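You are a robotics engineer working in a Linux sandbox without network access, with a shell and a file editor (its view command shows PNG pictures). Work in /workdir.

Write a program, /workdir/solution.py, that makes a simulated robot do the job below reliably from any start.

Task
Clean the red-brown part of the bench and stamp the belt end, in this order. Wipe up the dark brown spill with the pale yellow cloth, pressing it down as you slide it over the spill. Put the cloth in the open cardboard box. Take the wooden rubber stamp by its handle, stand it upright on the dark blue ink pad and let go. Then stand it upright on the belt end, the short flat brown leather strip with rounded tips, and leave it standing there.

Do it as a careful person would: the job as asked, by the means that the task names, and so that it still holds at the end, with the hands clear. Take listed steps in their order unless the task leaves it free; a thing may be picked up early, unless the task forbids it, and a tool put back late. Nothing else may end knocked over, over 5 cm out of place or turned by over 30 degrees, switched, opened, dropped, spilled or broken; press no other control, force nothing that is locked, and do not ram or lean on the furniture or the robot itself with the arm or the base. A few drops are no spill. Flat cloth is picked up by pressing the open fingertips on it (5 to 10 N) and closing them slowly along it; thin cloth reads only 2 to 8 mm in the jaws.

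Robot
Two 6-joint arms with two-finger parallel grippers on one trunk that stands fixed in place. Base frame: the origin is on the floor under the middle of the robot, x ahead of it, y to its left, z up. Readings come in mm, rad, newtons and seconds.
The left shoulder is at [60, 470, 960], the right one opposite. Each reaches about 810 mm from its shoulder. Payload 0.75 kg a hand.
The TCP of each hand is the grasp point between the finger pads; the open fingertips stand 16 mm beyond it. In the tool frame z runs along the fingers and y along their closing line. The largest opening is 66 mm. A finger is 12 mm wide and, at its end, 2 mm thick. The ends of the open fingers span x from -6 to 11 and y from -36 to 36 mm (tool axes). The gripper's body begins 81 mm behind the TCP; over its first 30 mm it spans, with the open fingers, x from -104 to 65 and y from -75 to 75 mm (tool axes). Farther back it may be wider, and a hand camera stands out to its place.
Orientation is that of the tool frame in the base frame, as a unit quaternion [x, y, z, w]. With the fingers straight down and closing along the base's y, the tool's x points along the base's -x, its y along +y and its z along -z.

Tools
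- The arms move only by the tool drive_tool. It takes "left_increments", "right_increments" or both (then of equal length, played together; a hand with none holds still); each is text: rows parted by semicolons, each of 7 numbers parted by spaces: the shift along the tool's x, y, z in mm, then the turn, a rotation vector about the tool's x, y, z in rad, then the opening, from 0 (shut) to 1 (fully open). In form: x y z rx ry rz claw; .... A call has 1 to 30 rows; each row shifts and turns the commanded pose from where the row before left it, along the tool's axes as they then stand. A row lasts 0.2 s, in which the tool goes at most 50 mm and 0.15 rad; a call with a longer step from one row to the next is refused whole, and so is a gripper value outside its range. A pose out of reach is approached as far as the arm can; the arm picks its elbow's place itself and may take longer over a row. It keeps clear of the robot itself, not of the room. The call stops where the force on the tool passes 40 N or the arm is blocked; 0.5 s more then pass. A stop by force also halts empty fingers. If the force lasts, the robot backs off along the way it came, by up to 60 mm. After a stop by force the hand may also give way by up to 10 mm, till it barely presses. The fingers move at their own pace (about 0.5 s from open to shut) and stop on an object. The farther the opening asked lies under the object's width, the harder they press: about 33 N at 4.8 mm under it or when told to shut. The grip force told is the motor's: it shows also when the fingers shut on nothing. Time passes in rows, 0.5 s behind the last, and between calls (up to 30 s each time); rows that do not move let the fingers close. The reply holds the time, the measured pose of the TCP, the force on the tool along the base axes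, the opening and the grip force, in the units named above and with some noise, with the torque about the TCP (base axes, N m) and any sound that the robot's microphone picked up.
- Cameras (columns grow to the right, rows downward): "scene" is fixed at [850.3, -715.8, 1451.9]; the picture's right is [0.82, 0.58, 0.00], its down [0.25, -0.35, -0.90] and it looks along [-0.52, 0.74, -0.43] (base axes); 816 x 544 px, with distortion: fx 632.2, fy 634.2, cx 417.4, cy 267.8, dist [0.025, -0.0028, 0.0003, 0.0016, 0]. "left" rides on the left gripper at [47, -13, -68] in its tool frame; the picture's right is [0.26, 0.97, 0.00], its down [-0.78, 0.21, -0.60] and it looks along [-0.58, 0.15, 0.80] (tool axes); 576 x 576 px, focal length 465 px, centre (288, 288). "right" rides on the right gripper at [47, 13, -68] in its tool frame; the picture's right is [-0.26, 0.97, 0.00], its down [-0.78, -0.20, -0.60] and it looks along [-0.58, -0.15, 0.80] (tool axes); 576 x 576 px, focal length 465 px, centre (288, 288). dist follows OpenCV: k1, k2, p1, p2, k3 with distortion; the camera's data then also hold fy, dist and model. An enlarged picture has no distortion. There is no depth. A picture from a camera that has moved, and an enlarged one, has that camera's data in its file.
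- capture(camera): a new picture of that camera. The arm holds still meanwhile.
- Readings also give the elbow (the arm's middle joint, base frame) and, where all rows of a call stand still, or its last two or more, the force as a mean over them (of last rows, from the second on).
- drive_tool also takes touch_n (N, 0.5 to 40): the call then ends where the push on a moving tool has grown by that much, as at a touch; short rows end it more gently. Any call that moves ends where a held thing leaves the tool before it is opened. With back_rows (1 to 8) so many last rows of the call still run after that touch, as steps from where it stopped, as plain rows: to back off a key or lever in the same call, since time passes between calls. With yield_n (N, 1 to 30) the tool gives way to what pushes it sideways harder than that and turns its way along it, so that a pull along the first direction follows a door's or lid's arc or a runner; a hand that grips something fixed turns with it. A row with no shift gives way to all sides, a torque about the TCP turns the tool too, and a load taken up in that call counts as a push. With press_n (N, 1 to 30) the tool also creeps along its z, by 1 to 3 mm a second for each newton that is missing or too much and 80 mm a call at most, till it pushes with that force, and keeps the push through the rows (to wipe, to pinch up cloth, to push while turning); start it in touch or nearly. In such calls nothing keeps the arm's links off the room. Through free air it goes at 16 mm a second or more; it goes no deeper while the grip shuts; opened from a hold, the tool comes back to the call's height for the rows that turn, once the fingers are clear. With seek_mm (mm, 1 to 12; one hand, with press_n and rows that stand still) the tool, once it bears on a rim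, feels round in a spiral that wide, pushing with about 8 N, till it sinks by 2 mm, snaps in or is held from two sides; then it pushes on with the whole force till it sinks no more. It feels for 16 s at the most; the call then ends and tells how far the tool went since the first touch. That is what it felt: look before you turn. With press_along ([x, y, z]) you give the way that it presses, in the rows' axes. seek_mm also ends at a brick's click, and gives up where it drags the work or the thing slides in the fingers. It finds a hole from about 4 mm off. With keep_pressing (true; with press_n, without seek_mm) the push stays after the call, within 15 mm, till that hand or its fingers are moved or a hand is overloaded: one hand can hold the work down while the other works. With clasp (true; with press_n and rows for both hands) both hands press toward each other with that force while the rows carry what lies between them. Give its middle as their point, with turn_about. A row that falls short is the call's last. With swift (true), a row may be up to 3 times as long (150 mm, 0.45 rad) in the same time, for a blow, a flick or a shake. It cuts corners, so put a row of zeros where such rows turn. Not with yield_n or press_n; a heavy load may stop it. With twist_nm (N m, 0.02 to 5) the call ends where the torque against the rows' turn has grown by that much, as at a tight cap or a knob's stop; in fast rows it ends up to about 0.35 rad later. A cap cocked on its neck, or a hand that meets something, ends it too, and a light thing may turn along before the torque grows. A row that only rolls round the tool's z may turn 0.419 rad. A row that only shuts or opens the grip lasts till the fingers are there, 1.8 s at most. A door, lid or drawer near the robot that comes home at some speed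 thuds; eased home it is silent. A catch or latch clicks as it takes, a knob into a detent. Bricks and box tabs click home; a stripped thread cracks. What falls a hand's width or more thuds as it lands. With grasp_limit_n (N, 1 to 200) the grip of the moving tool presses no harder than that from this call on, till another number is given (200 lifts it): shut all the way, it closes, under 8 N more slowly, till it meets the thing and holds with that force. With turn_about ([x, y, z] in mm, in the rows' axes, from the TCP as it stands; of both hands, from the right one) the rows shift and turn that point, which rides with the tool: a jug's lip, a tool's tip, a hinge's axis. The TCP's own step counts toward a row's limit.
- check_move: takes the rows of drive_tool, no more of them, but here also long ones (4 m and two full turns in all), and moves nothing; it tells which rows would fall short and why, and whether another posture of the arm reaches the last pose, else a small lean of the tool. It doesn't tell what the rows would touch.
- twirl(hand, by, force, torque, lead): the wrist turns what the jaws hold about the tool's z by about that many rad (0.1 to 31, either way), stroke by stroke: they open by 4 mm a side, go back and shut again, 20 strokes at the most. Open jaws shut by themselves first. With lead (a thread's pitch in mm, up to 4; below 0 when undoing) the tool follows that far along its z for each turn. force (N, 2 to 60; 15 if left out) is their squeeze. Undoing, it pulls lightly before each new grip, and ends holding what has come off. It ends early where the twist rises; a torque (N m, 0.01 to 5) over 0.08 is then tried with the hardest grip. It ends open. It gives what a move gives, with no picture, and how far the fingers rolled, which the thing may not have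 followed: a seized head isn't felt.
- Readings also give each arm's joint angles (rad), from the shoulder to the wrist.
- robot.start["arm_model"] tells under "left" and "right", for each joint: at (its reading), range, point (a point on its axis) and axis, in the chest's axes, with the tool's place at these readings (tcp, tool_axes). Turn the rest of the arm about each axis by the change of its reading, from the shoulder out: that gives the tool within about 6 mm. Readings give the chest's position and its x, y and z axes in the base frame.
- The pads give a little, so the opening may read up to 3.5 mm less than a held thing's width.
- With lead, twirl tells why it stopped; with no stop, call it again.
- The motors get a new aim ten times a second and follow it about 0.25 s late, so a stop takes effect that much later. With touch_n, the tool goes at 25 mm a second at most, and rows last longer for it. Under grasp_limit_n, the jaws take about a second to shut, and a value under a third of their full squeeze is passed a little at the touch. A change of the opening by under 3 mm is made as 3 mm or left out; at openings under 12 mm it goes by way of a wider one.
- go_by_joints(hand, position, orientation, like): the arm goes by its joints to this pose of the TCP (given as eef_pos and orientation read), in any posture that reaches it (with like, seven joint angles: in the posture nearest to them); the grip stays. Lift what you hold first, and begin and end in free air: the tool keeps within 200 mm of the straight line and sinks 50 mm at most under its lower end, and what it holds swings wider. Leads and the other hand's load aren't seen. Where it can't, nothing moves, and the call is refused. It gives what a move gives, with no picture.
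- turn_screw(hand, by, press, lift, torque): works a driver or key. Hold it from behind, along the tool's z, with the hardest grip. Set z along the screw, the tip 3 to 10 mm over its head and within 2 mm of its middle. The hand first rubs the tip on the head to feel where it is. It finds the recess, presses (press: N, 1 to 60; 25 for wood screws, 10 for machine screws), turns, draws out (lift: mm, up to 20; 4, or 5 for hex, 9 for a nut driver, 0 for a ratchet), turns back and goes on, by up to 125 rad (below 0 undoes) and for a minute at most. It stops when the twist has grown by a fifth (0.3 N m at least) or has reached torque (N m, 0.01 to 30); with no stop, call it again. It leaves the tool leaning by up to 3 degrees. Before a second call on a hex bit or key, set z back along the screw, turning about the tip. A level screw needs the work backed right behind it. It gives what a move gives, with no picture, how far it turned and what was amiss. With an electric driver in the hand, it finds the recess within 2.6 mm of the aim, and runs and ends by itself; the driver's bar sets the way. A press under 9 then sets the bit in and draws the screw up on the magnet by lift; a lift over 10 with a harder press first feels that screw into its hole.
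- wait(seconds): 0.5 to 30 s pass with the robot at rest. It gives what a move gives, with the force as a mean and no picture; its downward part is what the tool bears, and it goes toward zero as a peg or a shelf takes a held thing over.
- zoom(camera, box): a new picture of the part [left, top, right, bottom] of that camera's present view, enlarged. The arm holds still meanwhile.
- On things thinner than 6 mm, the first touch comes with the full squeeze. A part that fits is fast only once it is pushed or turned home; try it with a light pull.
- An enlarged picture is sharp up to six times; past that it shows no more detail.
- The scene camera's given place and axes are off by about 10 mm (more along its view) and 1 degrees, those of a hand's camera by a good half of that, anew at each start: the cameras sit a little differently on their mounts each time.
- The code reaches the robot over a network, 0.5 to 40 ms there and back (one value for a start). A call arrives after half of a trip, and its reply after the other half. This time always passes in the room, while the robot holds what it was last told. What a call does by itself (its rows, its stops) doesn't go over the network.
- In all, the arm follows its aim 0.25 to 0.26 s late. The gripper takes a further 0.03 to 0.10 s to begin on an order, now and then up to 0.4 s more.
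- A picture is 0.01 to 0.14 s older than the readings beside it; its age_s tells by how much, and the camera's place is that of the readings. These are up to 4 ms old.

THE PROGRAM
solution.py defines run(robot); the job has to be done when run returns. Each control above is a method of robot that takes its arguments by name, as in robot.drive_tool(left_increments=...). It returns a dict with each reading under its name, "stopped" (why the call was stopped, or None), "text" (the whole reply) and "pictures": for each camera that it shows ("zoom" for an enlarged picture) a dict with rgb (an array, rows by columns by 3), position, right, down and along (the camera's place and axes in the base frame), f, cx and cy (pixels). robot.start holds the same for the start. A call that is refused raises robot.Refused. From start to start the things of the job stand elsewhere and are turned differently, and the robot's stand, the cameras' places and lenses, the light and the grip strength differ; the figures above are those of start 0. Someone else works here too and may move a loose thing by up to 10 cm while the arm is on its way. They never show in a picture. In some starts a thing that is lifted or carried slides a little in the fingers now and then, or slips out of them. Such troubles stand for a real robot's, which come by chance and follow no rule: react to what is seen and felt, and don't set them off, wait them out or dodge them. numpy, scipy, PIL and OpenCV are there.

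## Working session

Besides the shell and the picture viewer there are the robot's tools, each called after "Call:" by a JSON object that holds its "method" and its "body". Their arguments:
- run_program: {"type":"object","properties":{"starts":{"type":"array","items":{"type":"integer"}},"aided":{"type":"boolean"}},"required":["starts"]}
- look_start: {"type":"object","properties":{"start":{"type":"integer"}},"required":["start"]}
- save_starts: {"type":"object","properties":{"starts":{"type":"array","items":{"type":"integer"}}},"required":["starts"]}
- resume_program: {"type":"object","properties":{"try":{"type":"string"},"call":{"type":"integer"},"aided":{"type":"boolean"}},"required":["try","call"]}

Start 0 reads:
time: 0.0
left_eef_pos: [280.8, 216.8, 1142.6]
left_orientation: [0.0, 1.0, 0.004, -0.002]
left_wrist_force: [-0.3, -0.1, 0.3]
left_wrist_torque: [0.07, 0.02, 0.0]
left_width: 66.0
left_finger_force: 0.0
left_joint angles: [0.853, -0.037, 0.0, 1.335, -0.002, 1.85, 0.852]
left_elbow: [91.8, 433.0, 1261.7]
right_eef_pos: [300.8, -470.6, 1158.6]
right_orientation: [0.0, 1.0, -0.001, -0.003]
right_wrist_force: [-0.2, -0.5, -0.3]
right_wrist_torque: [-0.01, 0.01, 0.05]
right_width: 66.0
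right_finger_force: 0.1
right_joint angles: [0.0, -0.335, 0.0, 1.583, -0.002, 1.901, -0.003]
right_elbow: [17.1, -470.0, 1263.1]
chest position: [-0.1, -0.1, 960.1]
chest axes: [[1.0, 0.0, 0.0], [0.0, 1.0, 0.0], [0.0, 0.0, 1.0]]
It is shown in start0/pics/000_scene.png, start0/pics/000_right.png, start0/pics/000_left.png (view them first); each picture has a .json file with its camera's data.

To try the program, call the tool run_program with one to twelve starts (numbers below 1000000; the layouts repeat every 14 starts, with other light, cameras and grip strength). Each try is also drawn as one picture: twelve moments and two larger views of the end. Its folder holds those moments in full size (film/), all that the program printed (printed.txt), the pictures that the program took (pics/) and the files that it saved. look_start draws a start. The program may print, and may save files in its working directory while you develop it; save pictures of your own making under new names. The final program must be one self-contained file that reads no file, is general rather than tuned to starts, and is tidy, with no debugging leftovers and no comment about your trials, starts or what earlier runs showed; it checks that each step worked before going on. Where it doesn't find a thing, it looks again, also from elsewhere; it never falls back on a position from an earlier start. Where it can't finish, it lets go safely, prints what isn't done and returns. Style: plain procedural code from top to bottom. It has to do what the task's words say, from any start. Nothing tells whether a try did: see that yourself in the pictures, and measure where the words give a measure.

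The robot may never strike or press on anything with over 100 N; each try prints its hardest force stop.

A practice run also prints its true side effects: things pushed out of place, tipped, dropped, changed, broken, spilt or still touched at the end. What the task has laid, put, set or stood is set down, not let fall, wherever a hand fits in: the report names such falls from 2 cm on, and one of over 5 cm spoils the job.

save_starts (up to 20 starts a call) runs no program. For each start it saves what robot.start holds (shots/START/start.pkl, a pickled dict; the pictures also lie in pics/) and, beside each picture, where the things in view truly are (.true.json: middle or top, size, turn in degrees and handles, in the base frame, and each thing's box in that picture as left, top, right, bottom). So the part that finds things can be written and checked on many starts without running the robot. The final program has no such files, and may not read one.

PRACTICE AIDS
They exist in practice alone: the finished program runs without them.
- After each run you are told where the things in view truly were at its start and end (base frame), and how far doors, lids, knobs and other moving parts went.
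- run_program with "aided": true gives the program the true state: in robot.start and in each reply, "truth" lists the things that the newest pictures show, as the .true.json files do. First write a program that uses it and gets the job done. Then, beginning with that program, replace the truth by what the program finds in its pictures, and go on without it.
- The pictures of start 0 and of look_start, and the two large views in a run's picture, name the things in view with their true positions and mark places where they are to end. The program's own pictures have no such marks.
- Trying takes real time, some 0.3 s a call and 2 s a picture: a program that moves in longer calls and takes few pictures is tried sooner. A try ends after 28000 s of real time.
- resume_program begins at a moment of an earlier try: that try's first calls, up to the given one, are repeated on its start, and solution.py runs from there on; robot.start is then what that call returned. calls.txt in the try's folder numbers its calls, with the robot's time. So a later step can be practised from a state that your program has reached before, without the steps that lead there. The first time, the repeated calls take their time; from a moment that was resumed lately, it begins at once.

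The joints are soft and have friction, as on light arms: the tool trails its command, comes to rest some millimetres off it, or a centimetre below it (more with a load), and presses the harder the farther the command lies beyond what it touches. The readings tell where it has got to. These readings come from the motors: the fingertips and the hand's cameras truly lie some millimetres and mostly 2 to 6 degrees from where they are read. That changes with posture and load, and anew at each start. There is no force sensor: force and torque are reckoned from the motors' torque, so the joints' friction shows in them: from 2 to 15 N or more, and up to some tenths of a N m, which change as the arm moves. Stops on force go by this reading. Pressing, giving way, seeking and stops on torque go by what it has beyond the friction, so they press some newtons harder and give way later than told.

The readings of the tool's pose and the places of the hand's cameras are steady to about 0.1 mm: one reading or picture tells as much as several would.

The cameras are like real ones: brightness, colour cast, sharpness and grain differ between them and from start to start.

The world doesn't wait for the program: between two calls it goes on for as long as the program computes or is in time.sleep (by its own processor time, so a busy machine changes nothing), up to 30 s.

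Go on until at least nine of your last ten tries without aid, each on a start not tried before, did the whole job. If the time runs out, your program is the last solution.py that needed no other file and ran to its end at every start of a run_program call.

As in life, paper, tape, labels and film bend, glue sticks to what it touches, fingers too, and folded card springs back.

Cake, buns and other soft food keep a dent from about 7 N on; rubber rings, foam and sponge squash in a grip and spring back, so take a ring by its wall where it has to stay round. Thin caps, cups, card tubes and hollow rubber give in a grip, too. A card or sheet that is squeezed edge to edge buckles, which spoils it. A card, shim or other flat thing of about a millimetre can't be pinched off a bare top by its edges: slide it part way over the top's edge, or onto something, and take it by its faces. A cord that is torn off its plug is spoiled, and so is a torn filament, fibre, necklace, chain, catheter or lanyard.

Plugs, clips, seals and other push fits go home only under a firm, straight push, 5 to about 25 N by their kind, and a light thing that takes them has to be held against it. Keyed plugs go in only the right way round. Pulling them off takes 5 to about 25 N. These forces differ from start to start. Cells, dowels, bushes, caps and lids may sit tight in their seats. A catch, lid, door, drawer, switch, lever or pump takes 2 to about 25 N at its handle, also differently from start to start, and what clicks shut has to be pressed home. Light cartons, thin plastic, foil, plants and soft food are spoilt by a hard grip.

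```bash
cd /workdir; ls -laR . | head -50; cat start0/pics/*.json; nproc; python3 -c "import cv2, scipy, numpy; print(cv2.__version__, scipy.__version__, numpy.__version__)"
```

```text
.:
total 16
drwxr-xr-x  4 agent agent 4096 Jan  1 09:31 .
drwxr-xr-x 22 root  root  4096 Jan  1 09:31 ..
drwxr-xr-x  2 agent agent 4096 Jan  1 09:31 pics
drwxr-xr-x  3 agent agent 4096 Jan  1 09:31 start0

./pics:
total 8
drwxr-xr-x 2 agent agent 4096 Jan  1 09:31 .
drwxr-xr-x 4 agent agent 4096 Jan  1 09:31 ..

./start0:
total 12
drwxr-xr-x 3 agent agent 4096 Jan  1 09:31 .
drwxr-xr-x 4 agent agent 4096 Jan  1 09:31 ..
drwxr-xr-x 2 agent agent 4096 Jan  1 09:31 pics

./start0/pics:
total 1572
drwxr-xr-x 2 agent agent   4096 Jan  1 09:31 .
drwxr-xr-x 3 agent agent   4096 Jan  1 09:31 ..
-rw-r--r-- 1 agent agent    194 Jan  1  1970 000_left.json
-rw-r--r-- 1 agent agent 486440 Jan  1  1970 000_left.png
-rw-r--r-- 1 agent agent    197 Jan  1  1970 000_right.json
-rw-r--r-- 1 agent agent 498586 Jan  1  1970 000_right.png
-rw-r--r-- 1 agent agent    273 Jan  1  1970 000_scene.json
-rw-r--r-- 1 agent agent 600336 Jan  1  1970 000_scene.png
{"position": [233.3, 204.0, 1210.4], "right": [-0.2562, 0.9666, 0.0092], "down": [0.7795, 0.201, 0.5933], "along": [0.5716, 0.1591, -0.805], "f": 464.6, "cx": 288.0, "cy": 288.0, "age_s": 0.031}{"position": [253.1, -459.0, 1226.5], "right": [0.2547, 0.967, -0.0029], "down": [0.7808, -0.2038, 0.5906], "along": [0.5705, -0.1527, -0.807], "f": 464.6, "cx": 288.0, "cy": 288.0, "age_s": 0.036}{"position": [850.3, -715.8, 1451.9], "right": [0.8177, 0.5756, 0.0], "down": [0.2477, -0.3519, -0.9027], "along": [-0.5196, 0.7382, -0.4303], "f": 632.2, "cx": 417.4, "cy": 267.8, "fy": 634.2, "dist": [0.025, -0.0028, 0.0003, 0.0016, 0], "model": "radial", "age_s": 0.051}2
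4.12.0 1.16.1 2.3.5
```

View /workdir/start0/pics/000_scene.png

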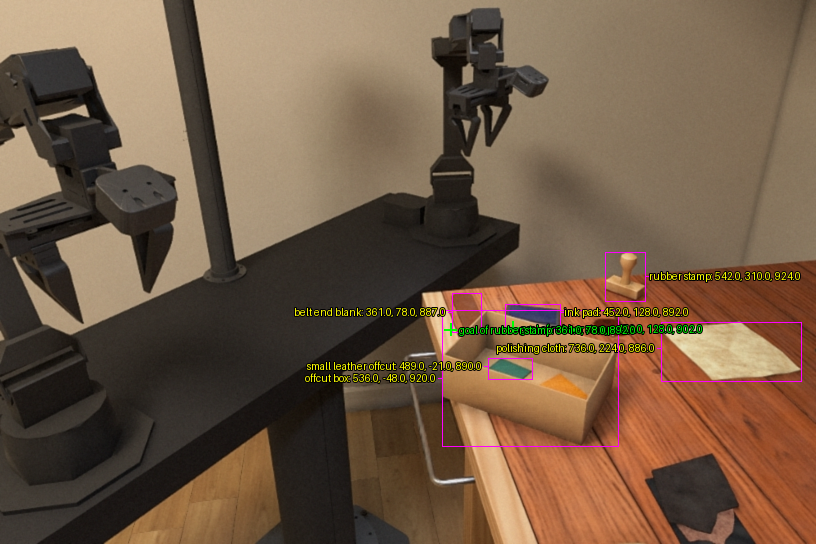

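View /workdir/start0/pics/000_right.png

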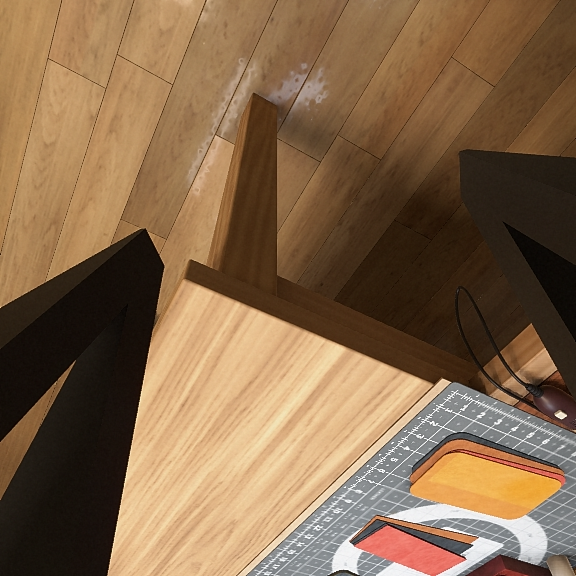

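View /workdir/start0/pics/000_left.png

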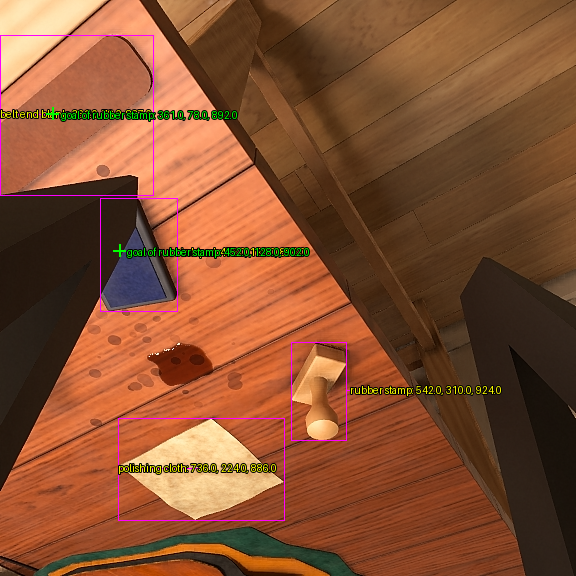

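Call:
{"method": "save_starts", "body": {"starts": [0,1,2,3,4,5,6,7,8,9,10,11,12,13,14,15,16,17,18,19]}}

```text
shots/0: start.pkl, pics/000_scene.true.json, pics/000_right.true.json, pics/000_left.true.json
shots/1: start.pkl, pics/000_scene.true.json, pics/000_right.true.json, pics/000_left.true.json
shots/2: start.pkl, pics/000_scene.true.json, pics/000_right.true.json, pics/000_left.true.json
shots/3: start.pkl, pics/000_scene.true.json, pics/000_right.true.json, pics/000_left.true.json
shots/4: start.pkl, pics/000_scene.true.json, pics/000_right.true.json, pics/000_left.true.json
shots/5: start.pkl, pics/000_scene.true.json, pics/000_right.true.json, pics/000_left.true.json
shots/6: start.pkl, pics/000_scene.true.json, pics/000_right.true.json, pics/000_left.true.json
shots/7: start.pkl, pics/000_scene.true.json, pics/000_right.true.json, pics/000_left.true.json
shots/8: start.pkl, pics/000_scene.true.json, pics/000_right.true.json, pics/000_left.true.json
shots/9: start.pkl, pics/000_scene.true.json, pics/000_right.true.json, pics/000_left.true.json
shots/10: start.pkl, pics/000_scene.true.json, pics/000_right.true.json, pics/000_left.true.json
shots/11: start.pkl, pics/000_scene.true.json, pics/000_right.true.json, pics/000_left.true.json
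shots/12: start.pkl, pics/000_scene.true.json, pics/000_right.true.json, pics/000_left.true.json
shots/13: start.pkl, pics/000_scene.true.json, pics/000_right.true.json, pics/000_left.true.json
shots/14: start.pkl, pics/000_scene.true.json, pics/000_right.true.json, pics/000_left.true.json
shots/15: start.pkl, pics/000_scene.true.json, pics/000_right.true.json, pics/000_left.true.json
shots/16: start.pkl, pics/000_scene.true.json, pics/000_right.true.json, pics/000_left.true.json
shots/17: start.pkl, pics/000_scene.true.json, pics/000_right.true.json, pics/000_left.true.json
shots/18: start.pkl, pics/000_scene.true.json, pics/000_right.true.json, pics/000_left.true.json
shots/19: start.pkl, pics/000_scene.true.json, pics/000_right.true.json, pics/000_left.true.json
```

```bash
cd /workdir; ls shots/0 shots/0/pics; for f in shots/0/pics/*.true.json; do echo $f; cat $f; echo; done; python3 -c "
import pickle
s=pickle.load(open('shots/0/start.pkl','rb'))
for k,v in s.items():
    if k=='pictures':
        for c,p in v.items(): print(c,{a:(b if a!='rgb' else b.shape) for a,b in p.items()})
    else: print(k,repr(v))
"
```

```text
shots/0:
pics
start.pkl

shots/0/pics:
000_left.json
000_left.png
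000_left.true.json
000_right.json
000_right.png
000_right.true.json
000_scene.json
000_scene.png
000_scene.true.json
shots/0/pics/000_left.true.json
{"time_s": 0.0, "things": [{"name": "polishing cloth", "centre": [736.0, 224.0, 886.0], "corners": [[833.0, 226.0, 888.0], [732.0, 319.0, 886.0], [636.0, 221.0, 886.0], [737.0, 128.0, 886.0]], "top_z": 888.0, "own_corners": [[636.0, 221.0, 886.0], [737.0, 128.0, 886.0], [833.0, 226.0, 888.0], [732.0, 319.0, 886.0]], "lies_open": 1.0, "box": [118, 418, 284, 520]}, {"name": "offcut box", "centre": [536.0, -48.0, 920.0], "size": [200.0, 140.0, 70.0], "yaw": 6.0, "tilt": 0, "foot_top_z": [885.0, 955.0]}, {"name": "rubber stamp", "centre": [542.0, 310.0, 924.0], "size": [62.0, 30.0, 78.0], "yaw": 172.0, "tilt": 0, "foot_top_z": [885.0, 963.0], "box": [291, 342, 346, 440]}, {"name": "ink pad", "centre": [452.0, 128.0, 892.0], "size": [90.0, 60.0, 14.0], "yaw": 24.0, "tilt": 0, "foot_top_z": [885.0, 899.0], "box": [100, 198, 177, 311]}, {"name": "belt end blank", "centre": [361.0, 78.0, 887.0], "size": [160.0, 38.0, 4.0], "yaw": -45.0, "tilt": 0, "foot_top_z": [885.0, 889.0], "box": [0, 35, 153, 195]}, {"name": "small leather offcut", "centre": [489.0, -21.0, 890.0], "size": [70.0, 48.0, 2.0], "yaw": 23.0, "tilt": 0, "foot_top_z": [889.0, 891.0]}]}
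shots/0/pics/000_right.true.json
{"time_s": 0.0, "things": [{"name": "polishing cloth", "centre": [736.0, 224.0, 886.0], "corners": [[833.0, 226.0, 888.0], [732.0, 319.0, 886.0], [636.0, 221.0, 886.0], [737.0, 128.0, 886.0]], "top_z": 888.0, "own_corners": [[636.0, 221.0, 886.0], [737.0, 128.0, 886.0], [833.0, 226.0, 888.0], [732.0, 319.0, 886.0]], "lies_open": 1.0}, {"name": "offcut box", "centre": [536.0, -48.0, 920.0], "size": [200.0, 140.0, 70.0], "yaw": 6.0, "tilt": 0, "foot_top_z": [885.0, 955.0]}, {"name": "rubber stamp", "centre": [542.0, 310.0, 924.0], "size": [62.0, 30.0, 78.0], "yaw": 172.0, "tilt": 0, "foot_top_z": [885.0, 963.0]}, {"name": "ink pad", "centre": [452.0, 128.0, 892.0], "size": [90.0, 60.0, 14.0], "yaw": 24.0, "tilt": 0, "foot_top_z": [885.0, 899.0]}, {"name": "belt end blank", "centre": [361.0, 78.0, 887.0], "size": [160.0, 38.0, 4.0], "yaw": -45.0, "tilt": 0, "foot_top_z": [885.0, 889.0]}, {"name": "small leather offcut", "centre": [489.0, -21.0, 890.0], "size": [70.0, 48.0, 2.0], "yaw": 23.0, "tilt": 0, "foot_top_z": [889.0, 891.0]}]}
shots/0/pics/000_scene.true.json
{"time_s": 0.0, "things": [{"name": "polishing cloth", "centre": [736.0, 224.0, 886.0], "corners": [[833.0, 226.0, 888.0], [732.0, 319.0, 886.0], [636.0, 221.0, 886.0], [737.0, 128.0, 886.0]], "top_z": 888.0, "own_corners": [[636.0, 221.0, 886.0], [737.0, 128.0, 886.0], [833.0, 226.0, 888.0], [732.0, 319.0, 886.0]], "lies_open": 1.0, "box": [661, 322, 801, 381]}, {"name": "offcut box", "centre": [536.0, -48.0, 920.0], "size": [200.0, 140.0, 70.0], "yaw": 6.0, "tilt": 0, "foot_top_z": [885.0, 955.0], "box": [442, 310, 618, 446]}, {"name": "rubber stamp", "centre": [542.0, 310.0, 924.0], "size": [62.0, 30.0, 78.0], "yaw": 172.0, "tilt": 0, "foot_top_z": [885.0, 963.0], "box": [605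, 252, 645, 301]}, {"name": "ink pad", "centre": [452.0, 128.0, 892.0], "size": [90.0, 60.0, 14.0], "yaw": 24.0, "tilt": 0, "foot_top_z": [885.0, 899.0], "box": [505, 304, 560, 329]}, {"name": "belt end blank", "centre": [361.0, 78.0, 887.0], "size": [160.0, 38.0, 4.0], "yaw": -45.0, "tilt": 0, "foot_top_z": [885.0, 889.0], "box": [452, 293, 481, 332]}, {"name": "small leather offcut", "centre": [489.0, -21.0, 890.0], "size": [70.0, 48.0, 2.0], "yaw": 23.0, "tilt": 0, "foot_top_z": [889.0, 891.0], "box": [488, 358, 532, 379]}]}
stopped None
text 'time: 0.0\nleft_eef_pos: [280.8, 216.8, 1142.6]\nleft_orientation: [0.0, 1.0, 0.004, -0.002]\nleft_wrist_force: [-0.3, -0.1, 0.3]\nleft_wrist_torque: [0.07, 0.02, 0.0]\nleft_width: 66.0\nleft_finger_force: 0.0\nleft_joint angles: [0.853, -0.037, 0.0, 1.335, -0.002, 1.85, 0.852]\nleft_elbow: [91.8, 433.0, 1261.7]\nright_eef_pos: [300.8, -470.6, 1158.6]\nright_orientation: [0.0, 1.0, -0.001, -0.003]\nright_wrist_force: [-0.2, -0.5, -0.3]\nright_wrist_torque: [-0.01, 0.01, 0.05]\nright_width: 66.0\nright_finger_force: 0.1\nright_joint angles: [0.0, -0.335, 0.0, 1.583, -0.002, 1.901, -0.003]\nright_elbow: [17.1, -470.0, 1263.1]\nchest position: [-0.1, -0.1, 960.1]\nchest axes: [[1.0, 0.0, 0.0], [0.0, 1.0, 0.0], [0.0, 0.0, 1.0]]'
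time 0.0
left_eef_pos [280.8, 216.8, 1142.6]
left_orientation [0.0, 1.0, 0.004, -0.002]
left_wrist_force [-0.3, -0.1, 0.3]
left_wrist_torque [0.07, 0.02, 0.0]
left_width 66.0
left_finger_force 0.0
left_joint angles [0.853, -0.037, 0.0, 1.335, -0.002, 1.85, 0.852]
left_elbow [91.8, 433.0, 1261.7]
right_eef_pos [300.8, -470.6, 1158.6]
right_orientation [0.0, 1.0, -0.001, -0.003]
right_wrist_force [-0.2, -0.5, -0.3]
right_wrist_torque [-0.01, 0.01, 0.05]
right_width 66.0
right_finger_force 0.1
right_joint angles [0.0, -0.335, 0.0, 1.583, -0.002, 1.901, -0.003]
right_elbow [17.1, -470.0, 1263.1]
chest position [-0.1, -0.1, 960.1]
chest axes [[1.0, 0.0, 0.0], [0.0, 1.0, 0.0], [0.0, 0.0, 1.0]]
scene {'position': array([ 850.3, -715.8, 1451.9]), 'right': array([0.8177, 0.5756, 0.    ]), 'down': array([ 0.2477, -0.3519, -0.9027]), 'along': array([-0.5196,  0.7382, -0.4303]), 'f': 632.2, 'cx': 417.4, 'cy': 267.8, 'fy': 634.2, 'dist': array([ 0.025 , -0.0028,  0.0003,  0.0016,  0.    ]), 'model': 'radial', 'age_s': 0.051, 'rgb': (544, 816, 3)}
right {'position': array([ 253.1, -459. , 1226.5]), 'right': array([ 0.2547,  0.967 , -0.0029]), 'down': array([ 0.7808, -0.2038,  0.5906]), 'along': array([ 0.5705, -0.1527, -0.807 ]), 'f': 464.6, 'cx': 288.0, 'cy': 288.0, 'age_s': 0.036, 'rgb': (576, 576, 3)}
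left {'position': array([ 233.3,  204. , 1210.4]), 'right': array([-0.2562,  0.9666,  0.0092]), 'down': array([0.7795, 0.201 , 0.5933]), 'along': array([ 0.5716,  0.1591, -0.805 ]), 'f': 464.6, 'cx': 288.0, 'cy': 288.0, 'age_s': 0.031, 'rgb': (576, 576, 3)}
arm_model {'left': {'at': [0.85382, -0.03613, 0.0, 1.3357, -0.00087, 1.85005, 0.85242], 'range': [[-3.05433, 3.05433], [-1.81514, 1.22173], [0.0, 0.0], [0.03491, 3.10669], [-3.05433, 3.05433], [-1.8326, 2.19911], [-3.05433, 3.05433]], 'point': [[60.0, 470.0, -48.0], [60.0, 470.0, 0.0], [60.0, 470.0, 0.0], [92.0, 433.3, 302.0], [218.6, 288.1, 355.5], [281.9, 215.4, 382.3], [281.4, 216.1, 277.6]], 'axis': [[0.0, 0.0, -1.0], [0.7538, 0.6571, 0.0], [0.0, 0.0, 0.0], [0.7538, 0.6571, 0.0], [-0.6331, 0.7263, -0.2679], [0.7537, 0.6573, 0.0009], [0.0047, -0.0067, 1.0]], 'slides': [False, False, False, False, False, False, False], 'tcp': [281.0, 216.8, 182.6], 'tool_axes': [[-1.0, 0.0005, 0.0039], [0.0005, 1.0, 0.0067], [-0.0039, 0.0067, -1.0]]}, 'right': {'at': [-0.0007, -0.3358, 0.0, 1.58319, -0.00227, 1.90049, -0.00279], 'range': [[-3.05433, 3.05433], [-1.81514, 1.22173], [0.0, 0.0], [0.03491, 3.10669], [-3.05433, 3.05433], [-1.8326, 2.19911], [-3.05433, 3.05433]], 'point': [[60.0, -470.0, -48.1], [60.0, -470.0, 0.0], [60.0, -470.0, 0.0], [17.4, -470.0, 302.9], [207.0, -470.1, 366.4], [301.8, -470.2, 398.2], [301.2, -470.4, 293.5]], 'axis': [[0.0, 0.0, 1.0], [0.0007, 1.0, 0.0], [0.0, 0.0, 0.0], [0.0007, 1.0, 0.0], [0.9482, -0.0007, 0.3178], [0.0015, 1.0, -0.0022], [-0.0063, -0.0022, -1.0]], 'slides': [False, False, False, False, False, False, False], 'tcp': [300.6, -470.6, 198.5], 'tool_axes': [[-1.0, -0.0006, 0.0055], [-0.0006, 1.0, -0.0022], [-0.0055, -0.0022, -1.0]]}}
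```

```bash
cd /workdir; mkdir -p dev; python3 -c "
import pickle,cv2,numpy as np
for g in range(0,20,4):
    rows=[]
    for i in range(g,g+4):
        s=pickle.load(open(f'shots/{i}/start.pkl','rb'))
        ims=[]
        for c in ['scene','left','right']:
            im=s['pictures'][c]['rgb'][:,:,::-1].copy()
            h=400
            im=cv2.resize(im,(int(im.shape[1]*h/im.shape[0]),h),interpolation=cv2.INTER_AREA)
            cv2.putText(im,f'{i} {c}',(5,20),0,0.7,(0,255,0),2)
            ims.append(im)
        rows.append(np.hstack(ims))
    cv2.imwrite(f'dev/ov{g}.jpg',np.vstack(rows),[1,92])
"
```

```text
(no output)
```

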